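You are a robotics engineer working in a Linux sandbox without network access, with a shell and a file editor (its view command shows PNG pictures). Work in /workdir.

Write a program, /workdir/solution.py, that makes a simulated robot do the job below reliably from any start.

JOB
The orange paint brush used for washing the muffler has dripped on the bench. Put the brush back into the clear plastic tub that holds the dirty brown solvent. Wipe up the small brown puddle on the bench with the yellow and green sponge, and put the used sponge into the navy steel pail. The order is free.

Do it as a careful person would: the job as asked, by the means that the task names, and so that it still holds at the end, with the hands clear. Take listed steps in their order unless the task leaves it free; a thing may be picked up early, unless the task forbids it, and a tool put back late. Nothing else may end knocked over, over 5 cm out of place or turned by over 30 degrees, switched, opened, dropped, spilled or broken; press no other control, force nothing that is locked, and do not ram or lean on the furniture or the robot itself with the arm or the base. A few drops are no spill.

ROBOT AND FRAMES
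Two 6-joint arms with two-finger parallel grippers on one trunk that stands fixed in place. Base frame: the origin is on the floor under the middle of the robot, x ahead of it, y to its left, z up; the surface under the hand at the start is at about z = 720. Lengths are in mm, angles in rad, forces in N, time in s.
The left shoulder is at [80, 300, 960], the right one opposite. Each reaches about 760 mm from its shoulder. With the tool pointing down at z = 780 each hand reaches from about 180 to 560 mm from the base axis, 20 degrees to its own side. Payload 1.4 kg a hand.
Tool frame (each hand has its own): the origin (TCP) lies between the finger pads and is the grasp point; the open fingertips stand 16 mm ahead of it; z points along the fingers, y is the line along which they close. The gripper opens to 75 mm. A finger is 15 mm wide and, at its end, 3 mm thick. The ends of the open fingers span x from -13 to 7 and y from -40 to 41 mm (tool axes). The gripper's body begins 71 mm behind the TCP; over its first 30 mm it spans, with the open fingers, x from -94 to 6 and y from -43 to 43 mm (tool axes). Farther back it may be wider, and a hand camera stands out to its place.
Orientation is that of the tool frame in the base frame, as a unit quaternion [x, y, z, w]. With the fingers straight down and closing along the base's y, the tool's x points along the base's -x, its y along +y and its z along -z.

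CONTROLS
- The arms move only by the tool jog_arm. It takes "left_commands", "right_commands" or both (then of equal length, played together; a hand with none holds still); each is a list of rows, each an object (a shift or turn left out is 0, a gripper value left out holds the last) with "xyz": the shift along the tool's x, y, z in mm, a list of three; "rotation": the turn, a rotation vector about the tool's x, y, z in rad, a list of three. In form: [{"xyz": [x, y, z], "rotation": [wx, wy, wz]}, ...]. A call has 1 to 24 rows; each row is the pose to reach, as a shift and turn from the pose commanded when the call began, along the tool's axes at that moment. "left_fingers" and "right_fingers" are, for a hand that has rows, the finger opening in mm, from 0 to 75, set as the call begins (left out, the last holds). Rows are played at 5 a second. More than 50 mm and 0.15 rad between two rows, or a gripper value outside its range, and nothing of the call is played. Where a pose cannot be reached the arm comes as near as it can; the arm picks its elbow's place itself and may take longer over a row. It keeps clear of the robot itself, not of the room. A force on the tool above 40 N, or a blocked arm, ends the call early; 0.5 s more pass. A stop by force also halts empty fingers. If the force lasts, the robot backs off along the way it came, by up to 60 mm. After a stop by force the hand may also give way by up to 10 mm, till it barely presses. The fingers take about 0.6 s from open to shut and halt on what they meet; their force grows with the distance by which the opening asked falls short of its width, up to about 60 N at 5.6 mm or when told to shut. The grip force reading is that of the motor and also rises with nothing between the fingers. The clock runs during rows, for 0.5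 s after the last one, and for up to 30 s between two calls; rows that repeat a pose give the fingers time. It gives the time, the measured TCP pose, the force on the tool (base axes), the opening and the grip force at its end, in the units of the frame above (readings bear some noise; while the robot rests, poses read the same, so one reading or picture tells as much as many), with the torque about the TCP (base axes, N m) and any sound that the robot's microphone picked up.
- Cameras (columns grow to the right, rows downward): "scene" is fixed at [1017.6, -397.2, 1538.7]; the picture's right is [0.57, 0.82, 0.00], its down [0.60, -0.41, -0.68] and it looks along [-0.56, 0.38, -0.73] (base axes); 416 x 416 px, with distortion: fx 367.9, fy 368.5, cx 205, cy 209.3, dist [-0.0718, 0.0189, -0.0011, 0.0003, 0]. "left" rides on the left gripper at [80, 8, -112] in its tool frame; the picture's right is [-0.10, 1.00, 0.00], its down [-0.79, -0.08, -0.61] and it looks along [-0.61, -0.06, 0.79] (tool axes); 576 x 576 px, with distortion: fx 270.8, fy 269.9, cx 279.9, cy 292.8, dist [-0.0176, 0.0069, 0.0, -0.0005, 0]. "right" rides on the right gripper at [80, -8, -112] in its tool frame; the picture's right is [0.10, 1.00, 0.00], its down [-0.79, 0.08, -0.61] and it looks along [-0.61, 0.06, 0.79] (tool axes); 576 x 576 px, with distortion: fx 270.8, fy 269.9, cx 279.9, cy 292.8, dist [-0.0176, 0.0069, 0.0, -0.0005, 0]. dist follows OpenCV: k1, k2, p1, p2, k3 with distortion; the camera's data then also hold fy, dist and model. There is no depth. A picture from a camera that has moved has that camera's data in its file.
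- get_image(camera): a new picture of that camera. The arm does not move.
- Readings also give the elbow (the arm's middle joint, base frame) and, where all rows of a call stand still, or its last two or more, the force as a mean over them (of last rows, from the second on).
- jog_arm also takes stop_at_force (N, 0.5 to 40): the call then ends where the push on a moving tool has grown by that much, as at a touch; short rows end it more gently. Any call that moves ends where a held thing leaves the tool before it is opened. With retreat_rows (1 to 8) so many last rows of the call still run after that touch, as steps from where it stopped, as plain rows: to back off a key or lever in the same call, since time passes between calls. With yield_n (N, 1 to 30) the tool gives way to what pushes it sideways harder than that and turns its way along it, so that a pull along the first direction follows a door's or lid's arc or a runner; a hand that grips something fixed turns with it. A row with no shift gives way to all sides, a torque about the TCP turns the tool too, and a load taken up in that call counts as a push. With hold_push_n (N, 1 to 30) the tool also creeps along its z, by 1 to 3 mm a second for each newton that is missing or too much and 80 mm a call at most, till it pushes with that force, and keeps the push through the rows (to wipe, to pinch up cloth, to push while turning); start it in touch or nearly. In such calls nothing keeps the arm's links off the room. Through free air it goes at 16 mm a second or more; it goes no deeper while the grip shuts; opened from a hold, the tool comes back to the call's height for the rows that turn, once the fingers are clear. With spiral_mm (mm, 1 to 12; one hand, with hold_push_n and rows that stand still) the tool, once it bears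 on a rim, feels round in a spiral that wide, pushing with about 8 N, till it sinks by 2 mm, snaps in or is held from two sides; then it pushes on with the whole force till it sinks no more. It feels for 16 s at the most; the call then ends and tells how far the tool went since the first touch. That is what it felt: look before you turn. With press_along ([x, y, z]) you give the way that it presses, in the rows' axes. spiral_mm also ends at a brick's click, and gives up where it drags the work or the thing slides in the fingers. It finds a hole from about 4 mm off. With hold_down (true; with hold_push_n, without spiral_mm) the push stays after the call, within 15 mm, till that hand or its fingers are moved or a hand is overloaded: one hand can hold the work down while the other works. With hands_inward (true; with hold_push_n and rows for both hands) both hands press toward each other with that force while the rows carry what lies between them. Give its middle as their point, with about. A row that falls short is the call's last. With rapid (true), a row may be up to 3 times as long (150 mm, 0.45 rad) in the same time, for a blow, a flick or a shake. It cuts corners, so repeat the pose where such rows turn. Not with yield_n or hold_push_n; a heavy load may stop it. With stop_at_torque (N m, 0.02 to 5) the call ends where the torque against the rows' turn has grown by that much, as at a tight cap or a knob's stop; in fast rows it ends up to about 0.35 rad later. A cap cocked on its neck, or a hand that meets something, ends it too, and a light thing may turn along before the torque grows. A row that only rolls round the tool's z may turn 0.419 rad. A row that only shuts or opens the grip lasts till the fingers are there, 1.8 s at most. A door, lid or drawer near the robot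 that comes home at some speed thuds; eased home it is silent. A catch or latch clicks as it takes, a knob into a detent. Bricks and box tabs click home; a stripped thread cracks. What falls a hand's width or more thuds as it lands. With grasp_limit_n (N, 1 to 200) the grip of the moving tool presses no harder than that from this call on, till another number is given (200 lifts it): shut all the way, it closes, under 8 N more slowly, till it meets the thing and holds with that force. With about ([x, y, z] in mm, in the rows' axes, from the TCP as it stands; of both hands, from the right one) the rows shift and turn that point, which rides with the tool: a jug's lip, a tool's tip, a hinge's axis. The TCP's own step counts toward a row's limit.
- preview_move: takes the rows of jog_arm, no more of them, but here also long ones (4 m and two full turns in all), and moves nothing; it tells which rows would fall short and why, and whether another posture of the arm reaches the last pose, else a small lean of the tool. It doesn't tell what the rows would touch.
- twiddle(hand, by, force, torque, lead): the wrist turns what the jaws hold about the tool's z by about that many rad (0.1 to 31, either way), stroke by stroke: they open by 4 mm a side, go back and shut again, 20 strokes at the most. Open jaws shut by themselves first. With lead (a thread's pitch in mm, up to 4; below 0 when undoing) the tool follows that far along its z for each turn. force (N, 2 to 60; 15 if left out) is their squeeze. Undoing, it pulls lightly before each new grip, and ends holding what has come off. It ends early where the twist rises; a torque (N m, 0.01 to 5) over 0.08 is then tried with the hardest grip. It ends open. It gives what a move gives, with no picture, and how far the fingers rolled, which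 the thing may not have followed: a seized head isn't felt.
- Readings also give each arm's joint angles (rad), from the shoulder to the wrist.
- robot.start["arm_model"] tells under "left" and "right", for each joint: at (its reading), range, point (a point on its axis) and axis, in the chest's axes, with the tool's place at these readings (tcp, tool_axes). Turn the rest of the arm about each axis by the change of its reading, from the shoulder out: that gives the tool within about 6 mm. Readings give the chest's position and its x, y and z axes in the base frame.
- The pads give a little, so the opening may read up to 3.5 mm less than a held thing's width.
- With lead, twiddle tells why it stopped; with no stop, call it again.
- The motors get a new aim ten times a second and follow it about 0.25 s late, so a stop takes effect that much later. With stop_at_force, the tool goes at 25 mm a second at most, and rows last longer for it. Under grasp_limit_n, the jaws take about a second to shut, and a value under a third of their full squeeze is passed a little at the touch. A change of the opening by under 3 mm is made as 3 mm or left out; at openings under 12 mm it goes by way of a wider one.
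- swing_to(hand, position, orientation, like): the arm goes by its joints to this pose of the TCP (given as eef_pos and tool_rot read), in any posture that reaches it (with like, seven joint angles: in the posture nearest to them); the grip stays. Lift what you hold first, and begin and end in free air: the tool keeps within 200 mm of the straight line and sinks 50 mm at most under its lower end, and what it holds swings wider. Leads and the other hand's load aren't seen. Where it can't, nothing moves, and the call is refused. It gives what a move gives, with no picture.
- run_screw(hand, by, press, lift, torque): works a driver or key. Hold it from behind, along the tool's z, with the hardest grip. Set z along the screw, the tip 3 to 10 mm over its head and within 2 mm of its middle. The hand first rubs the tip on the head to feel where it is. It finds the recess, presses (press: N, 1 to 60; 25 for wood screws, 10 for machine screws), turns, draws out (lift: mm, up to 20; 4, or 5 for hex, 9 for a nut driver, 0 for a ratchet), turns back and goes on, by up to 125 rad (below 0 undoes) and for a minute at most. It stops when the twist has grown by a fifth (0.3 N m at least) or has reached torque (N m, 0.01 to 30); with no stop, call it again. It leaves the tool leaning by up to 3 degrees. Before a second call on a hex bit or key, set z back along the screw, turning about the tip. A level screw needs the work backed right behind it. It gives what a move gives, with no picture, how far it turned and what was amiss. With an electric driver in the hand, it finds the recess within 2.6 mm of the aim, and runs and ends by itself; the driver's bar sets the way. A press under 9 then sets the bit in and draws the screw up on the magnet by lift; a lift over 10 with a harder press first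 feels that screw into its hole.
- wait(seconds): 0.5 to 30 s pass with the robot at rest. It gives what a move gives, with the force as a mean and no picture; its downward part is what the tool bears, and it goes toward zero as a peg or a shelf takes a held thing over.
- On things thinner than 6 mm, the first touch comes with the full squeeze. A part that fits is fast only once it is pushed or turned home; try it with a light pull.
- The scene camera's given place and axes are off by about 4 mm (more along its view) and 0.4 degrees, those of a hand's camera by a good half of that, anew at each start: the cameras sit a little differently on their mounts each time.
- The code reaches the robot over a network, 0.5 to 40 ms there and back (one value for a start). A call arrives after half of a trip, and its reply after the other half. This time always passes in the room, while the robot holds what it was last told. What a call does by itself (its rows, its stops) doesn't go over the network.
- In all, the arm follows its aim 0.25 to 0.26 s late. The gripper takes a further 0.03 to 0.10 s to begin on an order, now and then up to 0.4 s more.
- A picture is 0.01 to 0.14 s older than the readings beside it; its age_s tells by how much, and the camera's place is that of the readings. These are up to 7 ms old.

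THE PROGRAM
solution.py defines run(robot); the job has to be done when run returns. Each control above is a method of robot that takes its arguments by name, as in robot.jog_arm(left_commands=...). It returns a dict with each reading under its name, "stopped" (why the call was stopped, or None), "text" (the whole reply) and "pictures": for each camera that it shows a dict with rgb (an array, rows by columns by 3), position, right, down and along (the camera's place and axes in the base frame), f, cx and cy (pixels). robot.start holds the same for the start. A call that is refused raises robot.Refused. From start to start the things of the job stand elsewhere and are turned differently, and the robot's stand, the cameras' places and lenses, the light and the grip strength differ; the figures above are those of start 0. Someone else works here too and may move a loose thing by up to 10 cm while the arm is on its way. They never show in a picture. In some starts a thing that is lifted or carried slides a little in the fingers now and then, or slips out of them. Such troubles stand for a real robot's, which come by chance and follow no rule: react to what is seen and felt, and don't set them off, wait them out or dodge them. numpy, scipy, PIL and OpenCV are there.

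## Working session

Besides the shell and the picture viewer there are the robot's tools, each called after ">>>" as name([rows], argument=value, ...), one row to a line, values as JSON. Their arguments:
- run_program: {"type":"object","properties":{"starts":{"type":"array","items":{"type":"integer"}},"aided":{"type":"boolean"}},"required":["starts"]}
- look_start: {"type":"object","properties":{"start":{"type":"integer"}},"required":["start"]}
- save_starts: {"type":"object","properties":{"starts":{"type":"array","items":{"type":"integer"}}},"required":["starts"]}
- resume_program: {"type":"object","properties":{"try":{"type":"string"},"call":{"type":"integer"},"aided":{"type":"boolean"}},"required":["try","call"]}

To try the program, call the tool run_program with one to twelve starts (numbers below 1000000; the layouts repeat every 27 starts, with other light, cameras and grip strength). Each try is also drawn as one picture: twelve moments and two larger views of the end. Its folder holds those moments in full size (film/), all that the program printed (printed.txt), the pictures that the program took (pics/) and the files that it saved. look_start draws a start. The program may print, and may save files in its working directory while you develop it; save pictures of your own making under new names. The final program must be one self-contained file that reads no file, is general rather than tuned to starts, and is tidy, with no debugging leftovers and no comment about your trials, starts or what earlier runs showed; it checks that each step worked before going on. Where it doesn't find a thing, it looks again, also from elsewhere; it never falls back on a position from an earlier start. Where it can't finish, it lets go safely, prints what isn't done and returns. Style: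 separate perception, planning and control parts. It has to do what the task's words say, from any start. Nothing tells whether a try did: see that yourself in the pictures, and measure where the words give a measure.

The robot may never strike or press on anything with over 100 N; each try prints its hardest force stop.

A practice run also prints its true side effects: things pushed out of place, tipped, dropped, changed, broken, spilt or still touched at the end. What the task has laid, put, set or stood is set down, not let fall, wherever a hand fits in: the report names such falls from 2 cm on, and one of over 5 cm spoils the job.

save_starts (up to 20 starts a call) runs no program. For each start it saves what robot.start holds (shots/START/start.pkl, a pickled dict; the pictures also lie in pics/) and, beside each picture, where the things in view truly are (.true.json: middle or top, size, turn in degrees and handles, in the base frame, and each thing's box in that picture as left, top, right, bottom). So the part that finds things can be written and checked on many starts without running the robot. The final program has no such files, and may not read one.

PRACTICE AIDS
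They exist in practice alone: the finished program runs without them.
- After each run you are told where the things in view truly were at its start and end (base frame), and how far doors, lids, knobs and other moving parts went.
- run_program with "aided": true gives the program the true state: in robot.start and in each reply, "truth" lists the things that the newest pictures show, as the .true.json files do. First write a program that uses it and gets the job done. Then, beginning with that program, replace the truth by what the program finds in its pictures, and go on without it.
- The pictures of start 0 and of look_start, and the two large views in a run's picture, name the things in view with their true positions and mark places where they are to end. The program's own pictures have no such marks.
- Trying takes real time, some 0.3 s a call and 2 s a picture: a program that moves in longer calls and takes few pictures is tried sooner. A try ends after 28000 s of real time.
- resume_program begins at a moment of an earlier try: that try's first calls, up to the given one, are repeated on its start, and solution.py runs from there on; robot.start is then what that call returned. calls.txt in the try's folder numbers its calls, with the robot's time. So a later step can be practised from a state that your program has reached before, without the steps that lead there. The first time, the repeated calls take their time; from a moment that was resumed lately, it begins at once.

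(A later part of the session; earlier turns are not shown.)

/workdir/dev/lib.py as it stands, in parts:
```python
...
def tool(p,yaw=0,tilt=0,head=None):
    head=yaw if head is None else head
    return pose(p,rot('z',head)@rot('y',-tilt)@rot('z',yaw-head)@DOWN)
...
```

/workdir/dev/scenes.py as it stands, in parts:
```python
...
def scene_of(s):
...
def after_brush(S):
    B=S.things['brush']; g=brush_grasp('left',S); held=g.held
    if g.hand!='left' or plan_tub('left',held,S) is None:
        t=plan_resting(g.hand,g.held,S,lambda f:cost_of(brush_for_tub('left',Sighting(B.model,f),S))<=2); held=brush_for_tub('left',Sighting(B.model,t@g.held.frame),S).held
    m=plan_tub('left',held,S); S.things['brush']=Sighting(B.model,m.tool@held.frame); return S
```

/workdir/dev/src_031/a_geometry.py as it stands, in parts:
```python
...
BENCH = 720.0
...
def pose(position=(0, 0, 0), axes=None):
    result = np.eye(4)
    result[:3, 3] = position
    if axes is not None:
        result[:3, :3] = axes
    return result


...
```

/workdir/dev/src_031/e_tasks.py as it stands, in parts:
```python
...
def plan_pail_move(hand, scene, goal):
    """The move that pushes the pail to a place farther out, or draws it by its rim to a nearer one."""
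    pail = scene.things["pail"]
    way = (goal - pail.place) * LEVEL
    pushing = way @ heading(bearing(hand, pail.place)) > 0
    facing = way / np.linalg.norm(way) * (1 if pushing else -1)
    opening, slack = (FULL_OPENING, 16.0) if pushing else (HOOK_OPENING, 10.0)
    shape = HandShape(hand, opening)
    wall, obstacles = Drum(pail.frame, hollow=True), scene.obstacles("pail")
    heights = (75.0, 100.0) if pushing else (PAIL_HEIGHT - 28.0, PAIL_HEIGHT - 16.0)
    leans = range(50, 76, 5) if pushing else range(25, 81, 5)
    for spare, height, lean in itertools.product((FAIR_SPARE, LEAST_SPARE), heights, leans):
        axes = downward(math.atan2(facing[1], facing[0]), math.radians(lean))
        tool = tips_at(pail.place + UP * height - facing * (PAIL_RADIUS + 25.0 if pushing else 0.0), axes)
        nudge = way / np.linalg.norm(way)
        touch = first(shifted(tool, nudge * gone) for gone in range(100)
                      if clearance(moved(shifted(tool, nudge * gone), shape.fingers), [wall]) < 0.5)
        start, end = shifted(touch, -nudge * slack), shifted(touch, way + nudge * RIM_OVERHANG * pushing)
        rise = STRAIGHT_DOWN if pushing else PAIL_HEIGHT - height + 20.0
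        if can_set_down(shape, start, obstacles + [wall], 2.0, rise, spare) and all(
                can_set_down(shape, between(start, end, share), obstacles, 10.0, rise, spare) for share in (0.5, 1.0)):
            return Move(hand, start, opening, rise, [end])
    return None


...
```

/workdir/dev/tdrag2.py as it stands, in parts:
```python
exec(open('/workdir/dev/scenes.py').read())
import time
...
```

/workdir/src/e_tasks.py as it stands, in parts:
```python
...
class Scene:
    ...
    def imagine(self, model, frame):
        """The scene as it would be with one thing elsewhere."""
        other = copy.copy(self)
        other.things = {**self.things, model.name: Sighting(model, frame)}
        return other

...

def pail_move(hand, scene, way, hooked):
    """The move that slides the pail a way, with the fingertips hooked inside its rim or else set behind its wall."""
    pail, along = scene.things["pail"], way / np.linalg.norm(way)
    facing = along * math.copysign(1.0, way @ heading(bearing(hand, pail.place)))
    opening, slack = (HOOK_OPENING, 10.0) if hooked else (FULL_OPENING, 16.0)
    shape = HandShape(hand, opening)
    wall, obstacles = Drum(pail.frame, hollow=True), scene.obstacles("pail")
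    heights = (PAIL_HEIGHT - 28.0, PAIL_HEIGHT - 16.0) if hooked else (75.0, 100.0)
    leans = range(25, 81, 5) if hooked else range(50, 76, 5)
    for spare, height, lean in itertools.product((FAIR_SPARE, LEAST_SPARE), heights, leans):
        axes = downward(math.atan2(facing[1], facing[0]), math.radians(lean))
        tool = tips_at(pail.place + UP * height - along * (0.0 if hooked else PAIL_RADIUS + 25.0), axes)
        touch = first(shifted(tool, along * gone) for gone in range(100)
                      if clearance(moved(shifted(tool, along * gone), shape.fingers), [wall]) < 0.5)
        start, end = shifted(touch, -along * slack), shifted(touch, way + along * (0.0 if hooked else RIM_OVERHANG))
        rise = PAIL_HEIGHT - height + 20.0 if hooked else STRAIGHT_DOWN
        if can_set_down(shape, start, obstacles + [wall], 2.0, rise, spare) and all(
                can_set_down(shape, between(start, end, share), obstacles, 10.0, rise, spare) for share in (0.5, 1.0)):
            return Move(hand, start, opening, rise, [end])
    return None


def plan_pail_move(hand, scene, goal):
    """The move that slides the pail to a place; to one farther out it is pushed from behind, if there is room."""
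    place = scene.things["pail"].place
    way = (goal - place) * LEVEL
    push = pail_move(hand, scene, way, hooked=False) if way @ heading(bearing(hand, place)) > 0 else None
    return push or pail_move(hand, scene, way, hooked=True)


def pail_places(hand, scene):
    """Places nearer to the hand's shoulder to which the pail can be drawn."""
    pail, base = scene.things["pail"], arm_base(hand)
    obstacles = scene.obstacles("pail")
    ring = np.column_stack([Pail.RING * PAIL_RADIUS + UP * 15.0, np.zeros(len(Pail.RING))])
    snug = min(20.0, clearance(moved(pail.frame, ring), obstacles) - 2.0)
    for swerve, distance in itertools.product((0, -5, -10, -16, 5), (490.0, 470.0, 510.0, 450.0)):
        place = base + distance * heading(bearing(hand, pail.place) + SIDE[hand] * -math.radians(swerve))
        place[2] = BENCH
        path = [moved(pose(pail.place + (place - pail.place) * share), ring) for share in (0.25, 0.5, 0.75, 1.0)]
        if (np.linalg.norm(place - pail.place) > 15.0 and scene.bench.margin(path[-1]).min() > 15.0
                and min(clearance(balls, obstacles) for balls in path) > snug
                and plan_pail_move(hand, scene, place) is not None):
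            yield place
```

```bash
cd /workdir; for s in 8126 8113 8106 8119; do echo == $s; grep -nE '^>> (move_pail|lower|restore|clear)|EXC|plan pail|LOOK.*pail' runs/032_start$s/log.txt | tail -48 | cut -c1-150 | sed 's/| \(brush\|sponge\|tub\).*//'; done | head -220
```

```text
== 8126
265:  plan pail ('right', array([ 604.1, -148.1,  841.8]), 'lean 80', 'cost 0.0') 0.1s
268:  LOOK 54 scene R0.9/1.0 pail [ 545.8 -163.6  720. ] y127 a1.00 s0.97 e4.5
271:  LOOK 56 scene R1.5/1.5 pail [ 545.8 -163.6  720. ] y127 a0.99 s0.88 e4.6
273:  LOOK 57 scene R1.2/1.3 pail [ 546.4 -163.4  720. ] y122 a1.00 s0.76 e4.7
276:  LOOK 59 scene R2.6/2.6 pail [ 572.3 -155.7  720. ] y130 a0.94 s0.76 e4.5
277:<< move_pail EXC Setback the pail has moved
278:<< restore_pail EXC Setback the pail has moved
279:>> restore_pail t334
280:>> move_pail t334
281:  plan pail ('right', array([ 631.2, -140.8,  841.8]), 'lean 80', 'cost 0.0') 0.0s
283:  LOOK 60 scene R1.2/1.3 pail [ 572.  -155.9  720. ] y133 a1.00 s0.84 e4.5
286:  LOOK 62 scene R1.6/1.7 pail [ 572.  -155.9  720. ] y133 a1.00 s0.86 e4.5
288:  LOOK 63 scene R1.3/1.4 pail [ 573.5 -155.6  720. ] y162 a0.97 s0.77 e4.6
291:  LOOK 65 scene R2.7/2.8 pail [ 599.6 -147.6  720. ] y110 a0.91 s0.76 e4.5
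292:<< move_pail EXC Setback the pail has moved
293:<< restore_pail EXC Setback the pail has moved
294:>> restore_pail t341
295:>> move_pail t341
296:  plan pail ('right', array([ 658.6, -133.3,  841.8]), 'lean 80', 'cost 0.0') 0.0s
298:  LOOK 66 scene R1.3/1.4 pail [ 599.5 -147.8  720. ] y109 a1.00 s0.82 e4.4
301:  LOOK 68 scene R1.7/1.7 pail [ 599.4 -147.8  720. ] y109 a1.00 s0.84 e4.4
303:  LOOK 69 scene R1.3/1.4 pail [ 601.7 -147.   720. ] y111 a0.94 s0.75 e4.5
306:  LOOK 71 scene R2.6/2.7 pail [ 627.8 -139.7  720. ] y119 a0.86 s0.74 e4.3
307:<< move_pail EXC Setback the pail has moved
308:<< restore_pail EXC Setback the pail has moved
309:>> restore_pail t347
310:>> move_pail t347
311:  plan pail ('right', array([ 687.1, -126.2,  841.8]), 'lean 80', 'cost 0.0') 0.0s
313:  LOOK 72 scene R1.4/1.4 pail [ 627.5 -139.7  720. ] y162 a0.99 s0.82 e4.3
316:  LOOK 74 scene R1.6/1.6 pail [ 627.5 -139.8  720. ] y162 a1.00 s0.85 e4.3
318:  LOOK 75 scene R1.3/1.4 pail [ 632.5 -138.3  720. ] y163 a0.91 s0.75 e4.3
321:  LOOK 77 scene R2.1/2.2 pail [ 656.5 -131.3  720. ] y166 a0.85 s0.73 e4.2
322:<< move_pail EXC Setback the pail has moved
323:<< restore_pail EXC Setback the pail has moved
324:>> restore_pail t354
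325:>> move_pail t354
326:  plan pail ('right', array([ 716.2, -120.2,  841.8]), 'lean 80', 'cost 0.0') 0.0s
328:  LOOK 78 scene R1.4/1.4 pail [ 656.3 -131.5  720. ] y168 a0.98 s0.82 e4.1
331:  LOOK 80 scene R1.7/1.7 pail [ 656.2 -131.5  720. ] y162 a1.00 s0.85 e4.1
333:  LOOK 81 scene R1.4/1.4 pail [ 660.6 -130.3  720. ] y160 a0.89 s0.75 e4.1
336:  LOOK 83 scene R2.7/2.8 pail [ 685.4 -123.5  720. ] y159 a0.81 s0.75 e4.1
337:<< move_pail EXC Setback the pail has moved
338:<< restore_pail EXC Setback the pail has moved
339:>> restore_pail t360
341:>> clear_hands t360
343:  LOOK 84 scene R1.3/1.4 pail [ 685.2 -123.3  720. ] y130 a0.93 s0.76 e4.0
345:  LOOK 85 scene R0.8/0.8 pail [ 685. -123.  720.] y129 a0.98 s0.81 e4.1
347:  LOOK 86 scene R0.8/0.8 pail [ 684.4 -123.6  720. ] y130 a1.00 s1.00 e3.9
== 8113
178:  LOOK 46 left R1.8/2.6 pail [ 657.1 -198.8  720. ] y134 a0.99 s0.38 e5.6
198:>> move_pail t214
199:  plan pail ('right', array([ 594.4, -211. ,  855.2]), 'lean 25', 'cost 0.0') 0.0s
203:  LOOK 49 right R1.2/2.2 pail [ 658.5 -199.6  720. ] y39 a1.00 s0.82 e2.1
205:  LOOK 50 right R1.5/2.7 pail [ 659.  -199.2  720. ] y40 a1.00 s0.75 e2.0
214:  LOOK 51 right R1.2/2.2 pail [ 542.6 -214.9  720. ] y1 a1.00 s0.83 e2.0
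221:  LOOK 52 scene R0.9/0.9 pail [ 542.3 -215.3  720. ] y1 a1.00 s1.00 e4.3 
235:>> lower_sponge t256
236:  plan pail ('right', array([ 500.8, -222.2,  923.6]), 'lean 9', 'cost 8.1') 0.1s
238:  LOOK 56 scene R2.2/2.3 pail [ 542.5 -214.8  720. ] y1 a1.00 s1.00 e4.2
240:  LOOK 57 scene R1.4/1.4 pail [ 542.5 -214.9  720. ] y133 a1.00 s1.00 e4.2
242:  LOOK 58 right R1.8/2.8 pail [ 543.  -214.5  720. ] y1 a1.00 s0.67 e2.1 
245:  LOOK 59 right R1.6/2.7 pail [ 543.  -214.4  720. ] y114 a1.00 s0.67 e1.8 
262:  LOOK 60 right R1.2/2.1 pail [ 543.3 -214.5  720. ] y114 a0.96 s0.83 e1.7
265:>> restore_pail t292
266:>> move_pail t292
267:  plan pail ('right', array([ 603.5, -206.3,  841.8]), 'lean 80', 'cost 0.0') 0.0s
270:  LOOK 61 scene R0.9/0.9 pail [ 542.6 -214.8  720. ] y115 a0.98 s0.84 e4.4
273:  LOOK 63 scene R1.4/1.4 pail [ 542.6 -214.8  720. ] y117 a0.95 s0.82 e4.5
275:  LOOK 64 scene R1.3/1.3 pail [ 544.1 -214.2  720. ] y111 a0.81 s0.74 e4.5
278:  LOOK 66 scene R2.7/2.8 pail [ 567.5 -209.   720. ] y103 a0.79 s0.74 e4.4
279:  plan pail ('right', array([ 627.9, -202.3,  841.8]), 'lean 80', 'cost 0.0') 0.0s
282:  LOOK 68 scene R2.7/2.8 pail [ 594.5 -204.8  720. ] y101 a0.80 s0.74 e4.3
283:<< move_pail EXC Setback the pail has moved
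284:<< restore_pail EXC Setback the pail has moved
285:>> restore_pail t304
286:>> move_pail t304
287:  plan pail ('right', array([ 655. , -199.2,  841.8]), 'lean 80', 'cost 0.0') 0.0s
289:  LOOK 69 scene R1.3/1.3 pail [ 594.3 -204.9  720. ] y106 a0.89 s0.80 e4.3
292:  LOOK 71 scene R1.6/1.6 pail [ 594.3 -204.9  720. ] y108 a0.92 s0.82 e4.2
294:  LOOK 72 scene R1.3/1.4 pail [ 594.5 -204.9  720. ] y114 a0.77 s0.74 e4.3
297:  LOOK 74 scene R2.6/2.6 pail [ 620.9 -199.7  720. ] y113 a0.81 s0.73 e4.2
298:<< move_pail EXC Setback the pail has moved
299:<< restore_pail EXC Setback the pail has moved
300:>> restore_pail t311
301:>> move_pail t311
302:  plan pail ('right', array([ 681.6, -198.3,  841.8]), 'lean 80', 'cost 0.0') 0.0s
304:  LOOK 75 scene R1.3/1.3 pail [ 620.7 -199.8  720. ] y131 a0.87 s0.79 e4.2
307:  LOOK 77 scene R1.4/1.5 pail [ 620.5 -199.8  720. ] y137 a0.90 s0.82 e4.2
312:  LOOK 80 scene R2.3/2.4 pail [ 646.2 -194.9  720. ] y106 a0.86 s0.74 e4.2
313:<< move_pail EXC Setback the pail has moved
314:<< restore_pail EXC Setback the pail has moved
315:>> restore_pail t317
317:>> clear_hands t317
319:  LOOK 81 scene R1.3/1.4 pail [ 646.2 -194.9  720. ] y107 a0.97 s0.72 e4.2
321:  LOOK 82 scene R0.8/1.0 pail [ 646.  -194.7  720. ] y106 a1.00 s0.72 e4.3
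323:  LOOK 83 scene R1.3/1.4 pail [ 636.9 -208.2  720. ] y109 a1.00 s0.88 e4.1
325:  LOOK 84 scene R1.3/1.4 pail [ 636.7 -208.4  720. ] y134 a1.00 s1.00 e4.0
== 8106
264:  LOOK 54 scene R0.8/0.9 pail [ 530.4 -154.1  720. ] y15 a0.99 s0.96 e4.1
267:  LOOK 56 scene R1.5/1.6 pail [ 530.6 -154.3  720. ] y171 a0.99 s0.90 e4.2
269:  LOOK 57 scene R1.5/1.5 pail [ 533.1 -153.7  720. ] y171 a0.99 s0.82 e4.3
272:  LOOK 59 scene R2.7/2.8 pail [ 557.2 -145.7  720. ] y174 a0.99 s0.80 e4.2
273:<< move_pail EXC Setback the pail has moved
274:<< restore_pail EXC Setback the pail has moved
275:>> restore_pail t316
276:>> move_pail t316
277:  plan pail ('right', array([ 614.8, -126.6,  841.8]), 'lean 80', 'cost 0.0') 0.0s
279:  LOOK 60 scene R1.2/1.3 pail [ 556.8 -145.9  720. ] y174 a1.00 s0.86 e4.2
282:  LOOK 62 scene R1.7/1.8 pail [ 556.9 -145.7  720. ] y175 a1.00 s0.90 e4.1
284:  LOOK 63 scene R1.4/1.4 pail [ 557.7 -145.5  720. ] y176 a1.00 s0.82 e4.1
287:  LOOK 65 scene R2.5/2.6 pail [ 584.4 -136.3  720. ] y18 a0.99 s0.80 e4.0
288:<< move_pail EXC Setback the pail has moved
289:<< restore_pail EXC Setback the pail has moved
290:>> restore_pail t323
291:>> move_pail t323
292:  plan pail ('right', array([ 642.1, -117.4,  841.8]), 'lean 80', 'cost 0.0') 0.0s
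294:  LOOK 66 scene R1.2/1.2 pail [ 584.3 -136.5  720. ] y19 a1.00 s0.87 e3.9
297:  LOOK 68 scene R1.4/1.5 pail [ 584.1 -136.6  720. ] y21 a1.00 s0.89 e4.0
299:  LOOK 69 scene R1.4/1.4 pail [ 586.2 -135.8  720. ] y21 a1.00 s0.81 e4.0
302:  LOOK 71 scene R2.2/2.3 pail [ 612.5 -127.4  720. ] y22 a0.99 s0.80 e3.8
303:<< move_pail EXC Setback the pail has moved
304:<< restore_pail EXC Setback the pail has moved
305:>> restore_pail t329
306:>> move_pail t329
307:  plan pail ('right', array([ 670.1, -108.2,  841.8]), 'lean 80', 'cost 0.0') 0.0s
309:  LOOK 72 scene R1.2/1.2 pail [ 612.  -127.6  720. ] y175 a1.00 s0.87 e3.8
312:  LOOK 74 scene R1.7/1.8 pail [ 611.9 -127.5  720. ] y12 a1.00 s0.89 e3.8
314:  LOOK 75 scene R1.3/1.3 pail [ 616.5 -126.   720. ] y11 a1.00 s0.80 e3.8
317:  LOOK 77 scene R2.2/2.3 pail [ 639.8 -117.7  720. ] y19 a0.99 s0.80 e3.7
318:<< move_pail EXC Setback the pail has moved
319:<< restore_pail EXC Setback the pail has moved
320:>> restore_pail t336
321:>> move_pail t336
322:  plan pail ('right', array([697.7, -99.2, 841.8]), 'lean 80', 'cost 0.0') 0.0s
324:  LOOK 78 scene R1.1/1.2 pail [ 639.7 -117.8  720. ] y18 a0.99 s0.86 e3.7
327:  LOOK 80 scene R1.7/1.7 pail [ 639.6 -117.8  720. ] y18 a1.00 s0.88 e3.7
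329:  LOOK 81 scene R1.3/1.4 pail [ 645.5 -116.1  720. ] y22 a0.99 s0.82 e3.7
332:  LOOK 83 scene R2.6/2.6 pail [ 667.1 -109.3  720. ] y21 a0.99 s0.79 e3.6
333:<< move_pail EXC Setback the pail has moved
334:<< restore_pail EXC Setback the pail has moved
335:>> restore_pail t342
337:>> clear_hands t342
339:  LOOK 84 scene R1.2/1.3 pail [ 667.1 -109.   720. ] y14 a0.97 s0.82 e3.6
341:  LOOK 85 scene R0.9/0.9 pail [ 666.8 -109.   720. ] y26 a0.96 s0.88 e3.6
343:  LOOK 86 scene R1.2/1.3 pail [ 665.6 -111.6  720. ] y21 a1.00 s1.00 e3.4
345:  LOOK 87 scene R0.9/0.9 pail [ 665.5 -111.8  720. ] y22 a1.00 s1.00 e3.4
== 8119
28:  LOOK 9 left R1.2/1.7 pail [ 645.7 -174.4  720. ] y53 a0.97 s0.41 e6.0 
41:  LOOK 12 scene R0.9/1.0 pail [ 648.3 -175.3  720. ] y51 a1.00 s1.00 e5.2 
43:  LOOK 13 scene R1.0/1.1 pail [ 648.1 -175.3  720. ] y48 a1.00 s1.00 e5.2 
47:  LOOK 15 scene R1.7/1.9 pail [ 648.3 -175.5  720. ] y47 a1.00 s1.00 e5.3 
69:  LOOK 19 scene R0.9/1.0 pail [ 647.3 -175.3  720. ] y47 a1.00 s1.00 e5.3 
86:  LOOK 23 scene R1.8/1.8 pail [ 647.3 -175.7  720. ] y50 a1.00 s1.00 e5.2
88:  LOOK 24 scene R1.3/1.4 pail [ 647.2 -175.8  720. ] y49 a1.00 s1.00 e5.2
90:  LOOK 25 scene R1.5/1.5 pail [ 647.3 -175.8  720. ] y51 a1.00 s1.00 e5.2
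103:  LOOK 27 scene R1.5/1.5 pail [ 647.1 -175.8  720. ] y54 a1.00 s1.00 e5.3
117:  LOOK 29 scene R1.6/1.6 pail [ 647.  -175.6  720. ] y54 a1.00 s1.00 e5.2
119:  LOOK 30 left R2.0/2.7 pail [ 646.8 -176.2  720. ] y57 a0.96 s0.54 e6.1
122:  LOOK 31 left R2.9/3.5 pail [ 646.6 -175.7  720. ] y58 a1.00 s0.26 e5.8
142:>> move_pail t150
143:  plan pail ('right', array([ 583.5, -189.1,  855.2]), 'lean 25', 'cost 0.0') 0.0s
147:  LOOK 34 right R1.2/2.0 pail [ 647.7 -175.3  720. ] y143 a1.00 s0.83 e2.0
149:  LOOK 35 right R1.2/1.9 pail [ 646.8 -258.7  720. ] y136 a0.98 s0.66 e2.1
150:<< move_pail EXC Setback the pail has moved
151:<< bin_sponge EXC Setback the pail has moved
153:>> move_pail t161
154:  plan pail ('right', array([ 582.5, -263.2,  855.2]), 'lean 25', 'cost 0.0') 0.0s
156:  LOOK 36 right R1.2/2.0 pail [ 646.9 -259.6  720. ] y136 a1.00 s0.80 e2.0
158:  LOOK 37 right R1.6/2.5 pail [ 646.9 -259.8  720. ] y106 a1.00 s0.72 e2.0
167:  LOOK 38 right R1.2/2.1 pail [ 555.7 -266.2  720. ] y4 a1.00 s0.82 e2.1 
174:  LOOK 39 scene R0.9/1.0 pail [ 555.5 -266.5  720. ] y7 a0.99 s1.00 e6.5
176:  LOOK 40 scene R0.9/1.0 pail [ 555.4 -266.5  720. ] y7 a1.00 s1.00 e6.5
190:>> lower_sponge t198
191:  plan pail ('right', array([ 513.2, -269.1,  924.5]), 'lean 9', 'cost 6.8') 0.1s
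193:  LOOK 44 scene R1.7/1.7 pail [ 554.4 -267.1  720. ] y44 a0.99 s1.00 e6.4
195:  LOOK 45 scene R1.6/1.6 pail [ 554.1 -267.2  720. ] y7 a1.00 s1.00 e6.4
197:  LOOK 46 right R2.1/3.0 pail [ 554.3 -266.9  720. ] y4 a1.00 s0.70 e2.1
200:  LOOK 47 right R1.8/2.7 pail [ 554.4 -267.   720. ] y5 a1.00 s0.67 e1.9
217:  LOOK 48 right R1.3/2.2 pail [ 554.5 -266.9  720. ] y4 a0.99 s0.80 e1.8
220:>> restore_pail t233
221:>> move_pail t233
222:  plan pail ('right', array([ 615.2, -263.8,  841.8]), 'lean 80', 'cost 0.0') 0.0s
225:  LOOK 49 scene R1.0/1.0 pail [ 553.9 -267.4  720. ] y55 a1.00 s1.00 e6.5
228:  LOOK 51 scene R1.6/1.7 pail [ 554.1 -267.   720. ] y7 a0.99 s0.94 e6.5
230:  LOOK 52 scene R1.5/1.5 pail [ 554.2 -266.7  720. ] y7 a1.00 s0.72 e6.8
233:  LOOK 54 scene R2.4/2.5 pail [ 578.6 -265.5  720. ] y11 a0.99 s0.73 e6.6
243:>> restore_pail t255
244:  LOOK 56 scene R1.4/1.5 pail [ 689.  -256.6  720. ] y63 a0.99 s1.00 e5.6
245:>> move_pail t255
246:  plan pail ('right', array([ 625.9, -264.9,  854.4]), 'lean 30', 'cost 0.0') 0.0s
248:  LOOK 57 right R1.1/2.1 pail [ 688.8 -256.8  720. ] y168 a1.00 s0.87 e2.2
250:  LOOK 58 right R1.2/2.2 pail [ 688.9 -256.8  720. ] y168 a1.00 s0.78 e2.1
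259:  LOOK 59 right R1.2/2.2 pail [ 637.6 -261.5  720. ] y6 a1.00 s0.89 e1.9
261:>> restore_pail t273
263:>> clear_hands t273
```

```bash
cd /workdir; python3 - <<'EOF'
p='src/e_tasks.py'; s=open(p).read(); o=open('dev/src_031/e_tasks.py').read()
s=s.replace(s[s.index("def pail_move"):s.index("def pail_places")], o[o.index("def plan_pail_move"):o.index("def pail_places")])
open(p,'w').write(s)
EOF
diff src/e_tasks.py dev/src_031/e_tasks.py
cat > dev/tpush.py <<'EOF'
exec(open('/workdir/dev/scenes.py').read())
src=open('/workdir/src/e_tasks.py').read(); f=src[src.index("def plan_pail_move"):src.index("def pail_places")]
exec(f.replace('plan_pail_move','ppm2').replace('range(50, 76, 5) if pushing','(*range(50, 76, 5), 40, 30) if pushing'))
S=after_brush(scene_of(108+19)); del S.things['sponge']
for goal in [(638,-171),(700,-200),(785,-157)]:
  print('goal',goal)
  for y in (-120,-170,-220,-270,-320):
    row=[]
    for x in range(400,561,20):
        T=S.imagine(S.things['pail'].model,pose((x,y,BENCH))); m=ppm2('right',T,np.r_[goal,BENCH])
        row.append('--' if m is None else '%2.0f'%np.degrees(np.arccos(-m.tool[2,2])))
    print(y,*row)
EOF
python3 dev/tpush.py; for d in runs/0[1-3]*/; do [ -f $d/log.txt ] && grep -H -m1 -B6 'EXC Setback the pail has moved' $d/log.txt | grep -E '>> ' | tail -1; done
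```

```text
290c290
<     best, least, hardness = None, math.inf, sponge_hardness(sponge, scene)
---
>     best, least = None, math.inf
292,296c292,294
<         limit = min(least, cost + hardness)
<         move = drag_move(hand, sponge, way, obstacles) if cost < limit else None
<         for yaw in yaw_of(sponge.frame) + np.arange(4) * math.pi / 2:
<             if move is not None and cost < limit:
<                 end = Sighting(sponge.model, shifted(sponge.frame, way + 14.0 * heading(yaw)))
---
>         for yaw in np.arange(4) * math.pi / 2:
>             if cost < least:
>                 end = Sighting(sponge.model, shifted(sponge.frame, way + 14.0 * heading(yaw_of(sponge.frame) + yaw)))
298c296,297
<         if move is not None and cost < limit:
---
>         move = drag_move(hand, sponge, way, obstacles) if cost < least else None
>         if move is not None:
goal (638, -171)
-120 50 50 50 50 50 50 50 50 50
-170 40 40 40 50 50 50 50 50 50
-220 30 30 30 40 40 50 50 50 50
-270 30 30 40 50 50 50 50 50 50
-320 50 50 50 50 50 50 50 50 50
goal (700, -200)
-120 50 50 50 50 50 50 50 50 50
-170 50 50 50 50 50 50 50 50 50
-220 30 30 30 40 40 50 50 50 50
-270 30 30 30 40 40 50 50 50 50
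-320 40 40 50 50 50 50 50 50 50
goal (785, -157)
-120 50 50 50 50 50 50 50 50 50
-170 40 40 40 50 50 50 50 50 50
-220 -- -- 40 40 40 50 50 50 50
-270 -- -- 40 40 50 50 50 50 50
-320 40 50 50 50 50 50 50 50 50
runs/023_start159//log.txt->> wipe t81
```

```bash
cd /workdir; sed -i 's/leans = range(50, 76, 5) if pushing else range(25, 81, 5)/leans = (*range(50, 76, 5), 40, 30) if pushing else range(25, 81, 5)/' src/e_tasks.py; ./build.sh a-h dev/dbg.py; sed -i 's/leans = (\*range(50, 76, 5), 40, 30) if pushing/leans = (30, 40, *range(50, 76, 5)) if pushing/' solution.py; grep -n "leans = " solution.py; cat src/c_things.py
```

```text
1483:    leans = (30, 40, *range(50, 76, 5)) if pushing else range(25, 81, 5)
# ======================================================================================
# Perception: finding the things by their colours and outlines
# ======================================================================================

class Colours:
    """How much redder, bluer and lighter than the bench each pixel is, on a log scale."""

    def __init__(self, view):
        levels = np.log(blur(view.rgb, 0.7) + 6.0)
        middle = Sheet((370.0, 800.0, -350.0, 270.0), 8.0).points(BENCH)
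        seen = view.sees(middle)
        bench = view.sample(levels, middle)[seen] if seen.sum() > 200 else levels[view.open > 0]
        plain = np.median(bench - bench[:, 1:2], axis=0)
        near_plain = np.abs(bench - bench[:, 1:2] - plain).sum(axis=1) < 0.15
        levels = levels - np.median(bench[near_plain] if near_plain.any() else bench, axis=0)
        self.red, self.blue = levels[..., 0] - levels[..., 1], levels[..., 2] - levels[..., 1]
        self.light = levels.mean(axis=2)


def filled(mask, gap):
    """The mask with narrow gaps and all holes closed."""
    mask = cv2.morphologyEx(mask.astype(np.uint8), cv2.MORPH_CLOSE, np.ones((gap, gap), np.uint8))
    outlines = cv2.findContours(mask, cv2.RETR_EXTERNAL, cv2.CHAIN_APPROX_SIMPLE)[0]
    return cv2.drawContours(np.zeros_like(mask), [line for line in outlines if cv2.contourArea(line) > 12], -1, 1, -1)


def hull_outline(corners, eye, count=72):
    """Points along the outline that a convex body shows to an eye."""
    along = corners.mean(axis=0) - eye
    across = np.linalg.svd(along[None])[2][1:]
    flat = (corners - eye) @ across.T / np.maximum((corners - eye) @ along, 1.0)[:, None]
    order = cv2.convexHull((flat * 1e5).astype(np.float32), returnPoints=False).ravel()
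    order = np.r_[order, order[0]]
    run = np.r_[0, np.cumsum(np.linalg.norm(np.diff(flat[order], axis=0), axis=1))]
    spots = np.linspace(0, run[-1], count, endpoint=False)
    return np.array([np.interp(spots, run, corners[order, axis]) for axis in range(3)]).T


def rounded_box(length, width, low, high, corner):
    x, y = length / 2, width / 2
    ring = [(sx * a, sy * b) for sx in (1, -1) for sy in (1, -1) for a, b in ((x, y - corner), (x - corner, y))]
    return np.array([(a, b, z) for a, b in ring for z in (low, high)])


class Model:
    """A thing's look. Its frame's origin rests at the height rest; turns are the ways that its patch may lie."""

    name, size, corners, rest, turns = "", None, None, BENCH, (0.0, math.pi / 2)
    least_seen = 0.68

    def outline(self, eye):
        return hull_outline(self.corners, eye)

    @staticmethod
    def edged(mask, colours):
        """The mask on whose edge the outline is to lie."""
        return mask

    def support(self, view, frame, outline):
        """How well the model's colour fills its outline."""
        inner = np.vstack([outline * share + outline.mean(axis=0) * (1 - share) for share in (0.4, 0.8)])
        seen = view.sees(inner)
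        filling = view.sample(painted(view, self)[0], inner[None])[0] > 0
        return min(1.0, 0.25 + (np.sum(filling & seen) + 0.5) / (np.sum(seen) + 1.0))


class Sponge(Model):
    name = "sponge"

    def __init__(self, order=(0, 1, 2)):
        self.size = SPONGE_SIZE[list(order)]
        self.rest = BENCH + self.size[2] / 2
        self.corners = rounded_box(*self.size[:2], -self.size[2] / 2, self.size[2] / 2, 2.0)

    @staticmethod
    def paint(colours):
        green = (colours.red < -0.13) & (colours.blue < -0.08)
        yellow = (colours.red < 0.3) & (colours.blue < -0.3) & (colours.light > -0.2)
        return filled(green | yellow, 3)


class Tub(Model):
    """The clear tub shows by as much of the solvent as is seen through its opening."""

    name, size, least_seen = "tub", TUB_SIZE, 0.55
    SURFACE, MOUTH = np.array([74.0, 43.0]), np.array([81.0, 49.5])
    corners = rounded_box(*2 * SURFACE, SOLVENT_LEVEL - 1.0, SOLVENT_LEVEL, 2.0)

    @staticmethod
    def paint(colours):
        brown = blur(1.5 * colours.red - 2.0 * colours.blue - 0.6 * colours.light, 0.8) > 0.6
        return filled(brown & (colours.blue < -0.08) & (colours.red < 0.42) & (colours.red > -0.05)
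                      & (colours.light < -0.1), 5)

    def outline(self, eye):
        parts = []
        levels = (self.SURFACE, SOLVENT_LEVEL), (self.MOUTH, TUB_SIZE[2] - 2.0)
        for (halves, height), (other, other_height) in (levels, levels[::-1]):
            ring = hull_outline(rounded_box(*2 * halves, height, height, 2.0), np.array([0.0, 0.0, 1000.0]))
            crossing = ring + (eye - ring) * (other_height - height) / max(eye[2] - height, 1.0)
            parts.append(ring[np.all(np.abs(crossing[:, :2]) < other, axis=1)])
        return np.vstack(parts)


class Pail(Model):
    """The navy pail is placed by its yellow rim."""

    name, size, turns = "pail", np.array([2 * PAIL_RADIUS, 2 * PAIL_RADIUS, PAIL_HEIGHT]), (0.0,)
    least_seen = 0.33
    RING = np.array([(math.cos(angle), math.sin(angle), 0.0) for angle in np.arange(60) * math.pi / 30])
    corners = np.vstack([RING * PAIL_RADIUS, RING * PAIL_RADIUS + UP * PAIL_HEIGHT])

    @staticmethod
    def paint(colours):
        red, blue = blur(colours.red, 1.0), blur(colours.blue, 1.0)
        navy = (blue > 0.15) & (np.abs(red) < 0.2) & (colours.light < -0.3) | (colours.light < -1.25) & (blue > 0.03)
        return filled(cv2.morphologyEx(navy.astype(np.uint8), cv2.MORPH_OPEN, np.ones((3, 3), np.uint8)), 11)

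    @staticmethod
    def edged(mask, colours):
        rim = (colours.blue < -0.1) & (colours.red > -0.02) & (colours.red < 0.35) & (colours.light > -0.5)
        return rim.astype(np.uint8) & cv2.dilate(mask, np.ones((25, 25), np.uint8))

    def outline(self, eye):
        middle = self.RING * (PAIL_RADIUS + 0.6) + UP * (PAIL_HEIGHT - 1.3)
        across = np.cross(np.cross(UP, self.RING), middle - eye)
        across *= RIM_BEAD / np.linalg.norm(across, axis=1)[:, None]
        return np.vstack([middle + across, middle - across])


class Brush(Model):
    """The brush shows by its orange handle. Its x axis points to the bristles."""

    name, size, rest, turns = "brush", BRUSH_SIZE, BENCH + BRUSH_SIZE[2] / 2, (0.0, math.pi)
    STATIONS = np.linspace(-92.0, 18.0, 28)
    HALF_WIDTHS = np.interp(STATIONS, (-94, -86, -72, -58, -40, -20, -5, 2, 10, 18),
                            (2.5, 7.5, 11.0, 11.5, 10.0, 7.3, 7.0, 9.0, 13.5, 14.5))
    corners = box_corners((-94, -11, -4), (20, 11, 4))

    @staticmethod
    def paint(colours):
        return filled((colours.red > 0.3) & (colours.blue < -0.12) & (colours.light > 0.0), 3)

    def outline(self, eye):
        normal = np.array([-eye[2], eye[1]])
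        halves = np.c_[self.HALF_WIDTHS, np.minimum(self.HALF_WIDTHS, 5.5)]
        edge = halves ** 2 * normal / np.linalg.norm(halves * normal, axis=1)[:, None]
        ends = [(x, share * width, 0.0) for x, width in ((-94.0, 1.5), (20.5, 8.0)) for share in np.linspace(-1, 1, 6)]
        return np.vstack([np.c_[self.STATIONS, edge], np.c_[self.STATIONS, -edge], ends])

    def support(self, view, frame, outline):
        """The pale ferrule and bristles must lie at the handle's broad end."""
        head = apply(frame, [(x, y, 3.0) for x in range(28, 70, 6) for y in (-6, 0, 6)])
        seen = view.sees(head)
        pale = view.sample(colours_of(view).light, head[None])[0] > 0.15
        return super().support(view, frame, outline) * (0.6 + 0.4 * (np.sum(pale & seen) + 0.7) / (np.sum(seen) + 1.0))


MODELS = {"pail": [Pail()], "tub": [Tub()], "brush": [Brush()],
          "sponge": [Sponge(), Sponge((0, 2, 1)), Sponge((1, 2, 0))]}
STAINED = 0.07
ON_BENCH = np.array([60.0, 60.0, 0.01, 1e-4, 1e-4, 1.0])
ANYHOW = np.array([60.0, 60.0, 30.0, 0.05, 0.3, 1.0])
IN_HAND = np.array([12.0, 3.0, 3.0, 0.03, 0.25, 0.06])


class Sighting:
    """Where a thing was seen: agree is the share of its visible outline that fits, seen the share in view."""

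    def __init__(self, model, frame, agree=1.0, seen=1.0, error=3.0):
        self.model, self.frame, self.agree, self.seen, self.error = model, frame, agree, seen, error

    @property
    def place(self):
        return self.frame[:3, 3]

    @property
    def size(self):
        return self.model.size

    @property
    def merit(self):
        return self.agree * self.seen ** 0.3

    @property
    def sound(self):
        return self.agree > 0.76 and self.seen > self.model.least_seen and self.error < 9.0

    @property
    def firm(self):
        """Whether the sighting is good enough to overrule an earlier one."""
        return self.error < 5.0 or self.agree > 0.95

    @property
    def on_bench(self):
        return abs(self.place[2] - self.model.rest) < 8.0

    @property
    def corners(self):
        """The corners of the whole thing."""
        if self.model.name == "pail":
            return apply(self.frame, Pail.corners)
        lift = UP * self.size[2] / 2 if self.model.name == "tub" else 0.0
        return apply(self.frame, box_corners(-self.size / 2, self.size / 2) + lift)

    def turn_to(self, other):
        """The least rotation vector that brings the thing's length in line with the other sighting."""
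        here, there = self.frame[:3, 0], other.frame[:3, 0]
        if self.model.name == "pail":
            return np.zeros(3)
        if self.model.name != "brush" and here @ there < 0:
            there = -there
        axis = np.cross(here, there)
        return axis * math.atan2(np.linalg.norm(axis), here @ there) / (np.linalg.norm(axis) + 1e-12)

    def apart(self, other):
        """The greatest distance by which the two sightings differ."""
        return float(np.linalg.norm(self.place - other.place) + np.linalg.norm(self.turn_to(other)) * self.size[0] / 2)

    def motion_to(self, other):
        """The motion that takes the thing from this sighting to the other."""
        return twist(np.r_[other.place, self.turn_to(other)]) @ pose(-self.place)


def colours_of(view):
    if view.colours is None:
        view.colours = Colours(view)
    return view.colours


def painted(view, model):
    """The model's colour mask in a view, and each pixel's signed distance from the mask's edge."""
    if model.name not in view.masks:
        mask = model.paint(colours_of(view))
        edged = model.edged(mask, view.colours)
        outside, inside = (cv2.distanceTransform(part, cv2.DIST_L2, 5) for part in (1 - edged, edged))
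        view.masks[model.name] = mask, blur(np.minimum(np.where(edged, 1.0 - inside, outside), 200.0), 0.6)
    return view.masks[model.name]


def behind_pail(eye, points, pail):
    """Whether the pail's wall stands between the eye and the points."""
    if pail is None:
        return np.zeros(len(points), bool)
    rise = np.clip((BENCH + PAIL_HEIGHT - points[:, 2:]) / np.maximum(eye[2] - points[:, 2:], 1.0), 0, 1)
    start, way = points[:, :2] - pail.place[:2], (eye - points)[:, :2] * rise
    share = np.clip(-np.sum(start * way, axis=1) / (np.sum(way * way, axis=1) + 1e-6), 0, 1)
    nearest = np.linalg.norm(start + way * share[:, None], axis=1)
    within = np.maximum(np.linalg.norm(start, axis=1), np.linalg.norm(start + way, axis=1)) < PAIL_RADIUS - 8.0
    return (nearest < PAIL_RADIUS + 5.0) & ~within


def fit_outline(model, views, start, spread, pail=None):
    """Moves the model from start, as far as spread allows, till its outline lies on its colour's edge."""
    frame = start
    nudges = np.diag([1.0, 1.0, 1.0, 0.01, 0.01, 0.01])
    for tolerance in (25.0, 20.0, 15.0, 10.0, 7.0, 5.0, 3.5, 2.5, 2.0, 2.0):
        normal, gradient = np.diag(spread ** -2.0), difference(start, frame) * spread ** -2.0
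        frames = [frame] + [frame @ twist(nudge) for nudge in nudges]
        fits, shares = [], []
        for view in views:
            local = model.outline(apply(inverse(frame), view.position))
            if len(local) < 20:
                continue
            points = np.array([apply(each, local) for each in frames])
            seen = view.sees(points[0]) & ~behind_pail(view.position, points[0], pail)
            if seen.sum() < 8:
                continue
            pixel = np.linalg.norm(points[0, seen] - view.position, axis=1) / view.focal
            gaps = view.sample(painted(view, model)[1], points[:, seen]) * pixel
            slopes = (gaps[1:] - gaps[0]).T / nudges.diagonal()
            weight = 1 / ((1.5 + 2.5 * pixel) ** 2 * (1 + (gaps[0] / (tolerance + 0.5 * pixel)) ** 2) ** 2)
            normal = normal + slopes.T @ (slopes * weight[:, None])
            gradient = gradient + slopes.T @ (gaps[0] * weight)
            allowed = 1.5 + 1.2 * pixel + 0.012 * model.size[1]
            fits.append(np.mean(1 / (1 + (gaps[0] / allowed) ** 4)) * model.support(view, frame, points[0]))
            shares.append(seen.mean())
        if not fits:
            return None
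        step = -np.linalg.solve(normal, gradient)
        frame = frame @ twist(step / max(1.0, np.linalg.norm(step[:3]) / 25.0, np.linalg.norm(step[3:]) / 0.35))
        if tolerance == 5.0 and max(fits) < 0.25:
            return None
    error = math.sqrt(np.trace(np.linalg.inv(normal)[:3, :3])) + 0.8 * min(
        float(view.footprint(frame[:3, 3])) for view in views)
    return Sighting(model, frame, float(np.average(fits, weights=shares)), max(shares), error)


def guesses(model, view, lift=0.0):
    """First poses for the model: one for each patch of its colour and each way that it may be turned."""
    _, labels, facts, _ = cv2.connectedComponentsWithStats(painted(view, model)[0] * view.open)
    middle = model.corners.mean(axis=0)
    patches = []
    for label in np.argsort(-facts[1:, cv2.CC_STAT_AREA])[:10] + 1:
        pixels = np.argwhere(labels == label)[:, ::-1]
        points = view.land(view.rays(pixels[::len(pixels) // 300 + 1]), model.rest + middle[2] + lift)[:, :2]
        centre = np.median(points, axis=0)
        if not (WORK_AREA[0] - 50 < centre[0] < WORK_AREA[1] and WORK_AREA[2] - 50 < centre[1] < WORK_AREA[3]):
            continue
        centre = points[np.linalg.norm(points - centre, axis=1) < 250.0].mean(axis=0)
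        expected = view.project(model.corners - middle + np.r_[centre, model.rest + middle[2] + lift])
        share = len(pixels) / (cv2.contourArea(cv2.convexHull(expected.astype(np.float32))) + 1.0)
        if 0.2 < share < 3.0:
            _, sides, angle = cv2.minAreaRect(points.astype(np.float32))
            patches.append((centre, math.radians(angle) + (math.pi / 2 if sides[0] < sides[1] else 0.0)))
    return [flat_pose(*centre, yaw + extra, model.rest + lift) @ pose((-middle[0], 0, 0))
            for centre, yaw in patches[:3] for extra in model.turns]


def best_sighting(sightings):
    sound = (each for each in sightings if each is not None and each.sound)
    return max(sound, key=lambda each: each.merit, default=None)


def find_on_bench(name, view, last=None, pail=None):
    """The thing as it rests on the bench in this view, or None."""
    found = None
    for model in MODELS[name]:
        starts = guesses(model, view)
        if last is not None:
            starts.append(flat_pose(*last.place[:2], yaw_of(last.frame), model.rest))
        best = best_sighting(fit_outline(model, [view], start, ON_BENCH, pail) for start in starts)
        if best is not None and (found is None or best.agree > found.agree + 0.1):
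            found = best
        if found is not None and found.agree > 0.85:
            break
    return found


def find_near(view, expected, spread, pail=None):
    """The thing close to where it is expected, even if much of it is hidden, or None."""
    found = fit_outline(expected.model, [view], expected.frame, spread, pail)
    if found is not None and found.agree > 0.7 and found.seen > 0.15 and found.error < 9.0:
        return found if np.linalg.norm(found.place - expected.place) < 20.0 else None
    return None


def find_anyhow(name, views, starts=()):
    """The thing in any place and slant, from several views at once, or None."""
    model = MODELS[name][0]
    guessed = [start for view in views[:2] for lift in (0.0, 45.0) for start in guesses(model, view, lift)]
    return best_sighting(fit_outline(model, views, start, ANYHOW) for start in [*starts, *guessed])


def brush_in_tub(brush, tub):
    """Whether the brush's middle lies within the tub and one of its ends reaches far down into it."""
    handle, middle, bristles = apply(inverse(tub.frame) @ brush.frame, [(-75.0, 0, 0), (0, 0, 0), (75.0, 0, 0)])
    low = min(handle, bristles, key=lambda end: end[2])
    return bool(np.all(np.abs([middle[:2], low[:2]]) < TUB_SIZE[:2] / 2) and low[2] < 40.0)


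def sponge_in_pail(view, pail):
    """Whether the sponge's colours show on the pail's floor."""
    sheet = Sheet.around(pail.place, PAIL_RADIUS, 3.0)
    top = BENCH + SPONGE_SIZE[2]
    points = sheet.points(top)
    mouth = points + (view.position - points) * (BENCH + PAIL_HEIGHT - top) / (view.position[2] - top)
    shows = view.sees(points) & (view.sample(painted(view, MODELS["sponge"][0])[0], points) > 0)
    for level in (points, mouth):
        shows &= np.linalg.norm(level[..., :2] - pail.place[:2], axis=-1) < PAIL_RADIUS - 10.0
    return np.sum(shows) * sheet.cell ** 2 > 800.0


def brown_stain(views, sheet, things):
    """How much browner than the bench each cell of the sheet is in most views, and in how many it shows."""
    points, layers = sheet.points(BENCH), []
    for view in views:
        covered = cv2.dilate(painted(view, MODELS["sponge"][0])[0] * 255, np.ones((7, 7), np.uint8))
        for thing in things:
            cv2.fillConvexPoly(covered, cv2.convexHull(view.project(thing.corners).astype(np.int32)), 255)
        colours = colours_of(view)
        usable = (view.sees(points) & (view.footprint(points) < 4.5) & (view.sample(colours.light, points) < 0.45)
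                  & (view.sample(cv2.dilate(covered, np.ones((7, 7), np.uint8)), points) == 0))
        brown = -view.sample(colours.blue, points) * (np.abs(view.sample(colours.red, points) - 0.03) < 0.14)
        layers.append(np.where(usable, masked_blur(brown, usable, 2.0 / sheet.cell), np.nan))
    layers = np.sort(layers, axis=0)
    counts = np.sum(~np.isnan(layers), axis=0)
    middle = np.take_along_axis(layers, np.maximum([(counts - 1) // 2, counts // 2], 0), axis=0)
    return np.nan_to_num(middle.mean(axis=0)), counts


def find_puddle(views, things, bench):
    """Points all over the largest brown patch on the bench, or None."""
    sheet = Sheet(cell=2.0)
    brown, counts = brown_stain(views, sheet, things)
    on_bench = bench.margin(sheet.points(BENCH).reshape(-1, 3)).reshape(brown.shape) > -5.0
    mask = cv2.morphologyEx(((brown > STAINED) & (counts >= 2) & on_bench).astype(np.uint8),
                            cv2.MORPH_OPEN, np.ones((4, 4), np.uint8))
    count, labels = cv2.connectedComponents(filled(mask, 5))
    patches = [sheet.to_bench(np.argwhere(labels == label)[:, ::-1]) for label in range(1, count)]
    patches = [patch for patch in patches
               if len(patch) * sheet.cell ** 2 > 1200.0 and np.ptp(patch, axis=0).max() < 220.0]
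    return max(patches, key=len, default=None)


def puddle_remains(views, things, puddle):
    """Points all over what is left of the puddle, or None if too little of its place is in view."""
    sheet = Sheet.around(puddle.mean(axis=0), 120.0, 2.0)
    brown, counts = brown_stain(views, sheet, things)
    place = np.zeros(brown.shape, np.uint8)
    place[tuple(np.clip(np.round(sheet.to_cells(puddle)).astype(int), 0, len(brown) - 1).T[::-1])] = 1
    if np.mean(counts[place > 0] > 0) < 0.8:
        return None
    stained = (brown > STAINED) & (counts > 0) & (cv2.dilate(place, np.ones((21, 21), np.uint8)) > 0)
    stained = cv2.morphologyEx(stained.astype(np.uint8), cv2.MORPH_OPEN, np.ones((4, 4), np.uint8))
    return sheet.to_bench(np.argwhere(stained)[:, ::-1])


class BenchOutline:
    """The part of the bench top that the pictures prove: the hull of the marks that lie in its plane."""

    def __init__(self, calibration):
        marks = [np.array([[420.0, 0.0], [440.0, 20.0], [440.0, -20.0]])]
        for a, b, rays_a, rays_b in calibration.pairs:
            first, second = calibration.views[a], calibration.views[b]
            here, there = first.land(rays_a, BENCH)[:, :2], second.land(rays_b, BENCH)[:, :2]
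            if np.linalg.norm(first.position - second.position) > 60.0:
                marks.append(here[np.linalg.norm(here - there, axis=1) < 2.5])
        self.sides = ConvexHull(np.vstack(marks)).equations

    def margin(self, points):
        """How far points lie inside the outline."""
        return -np.max(points[:, :2] @ self.sides[:, :2].T + self.sides[:, 2], axis=1)
```

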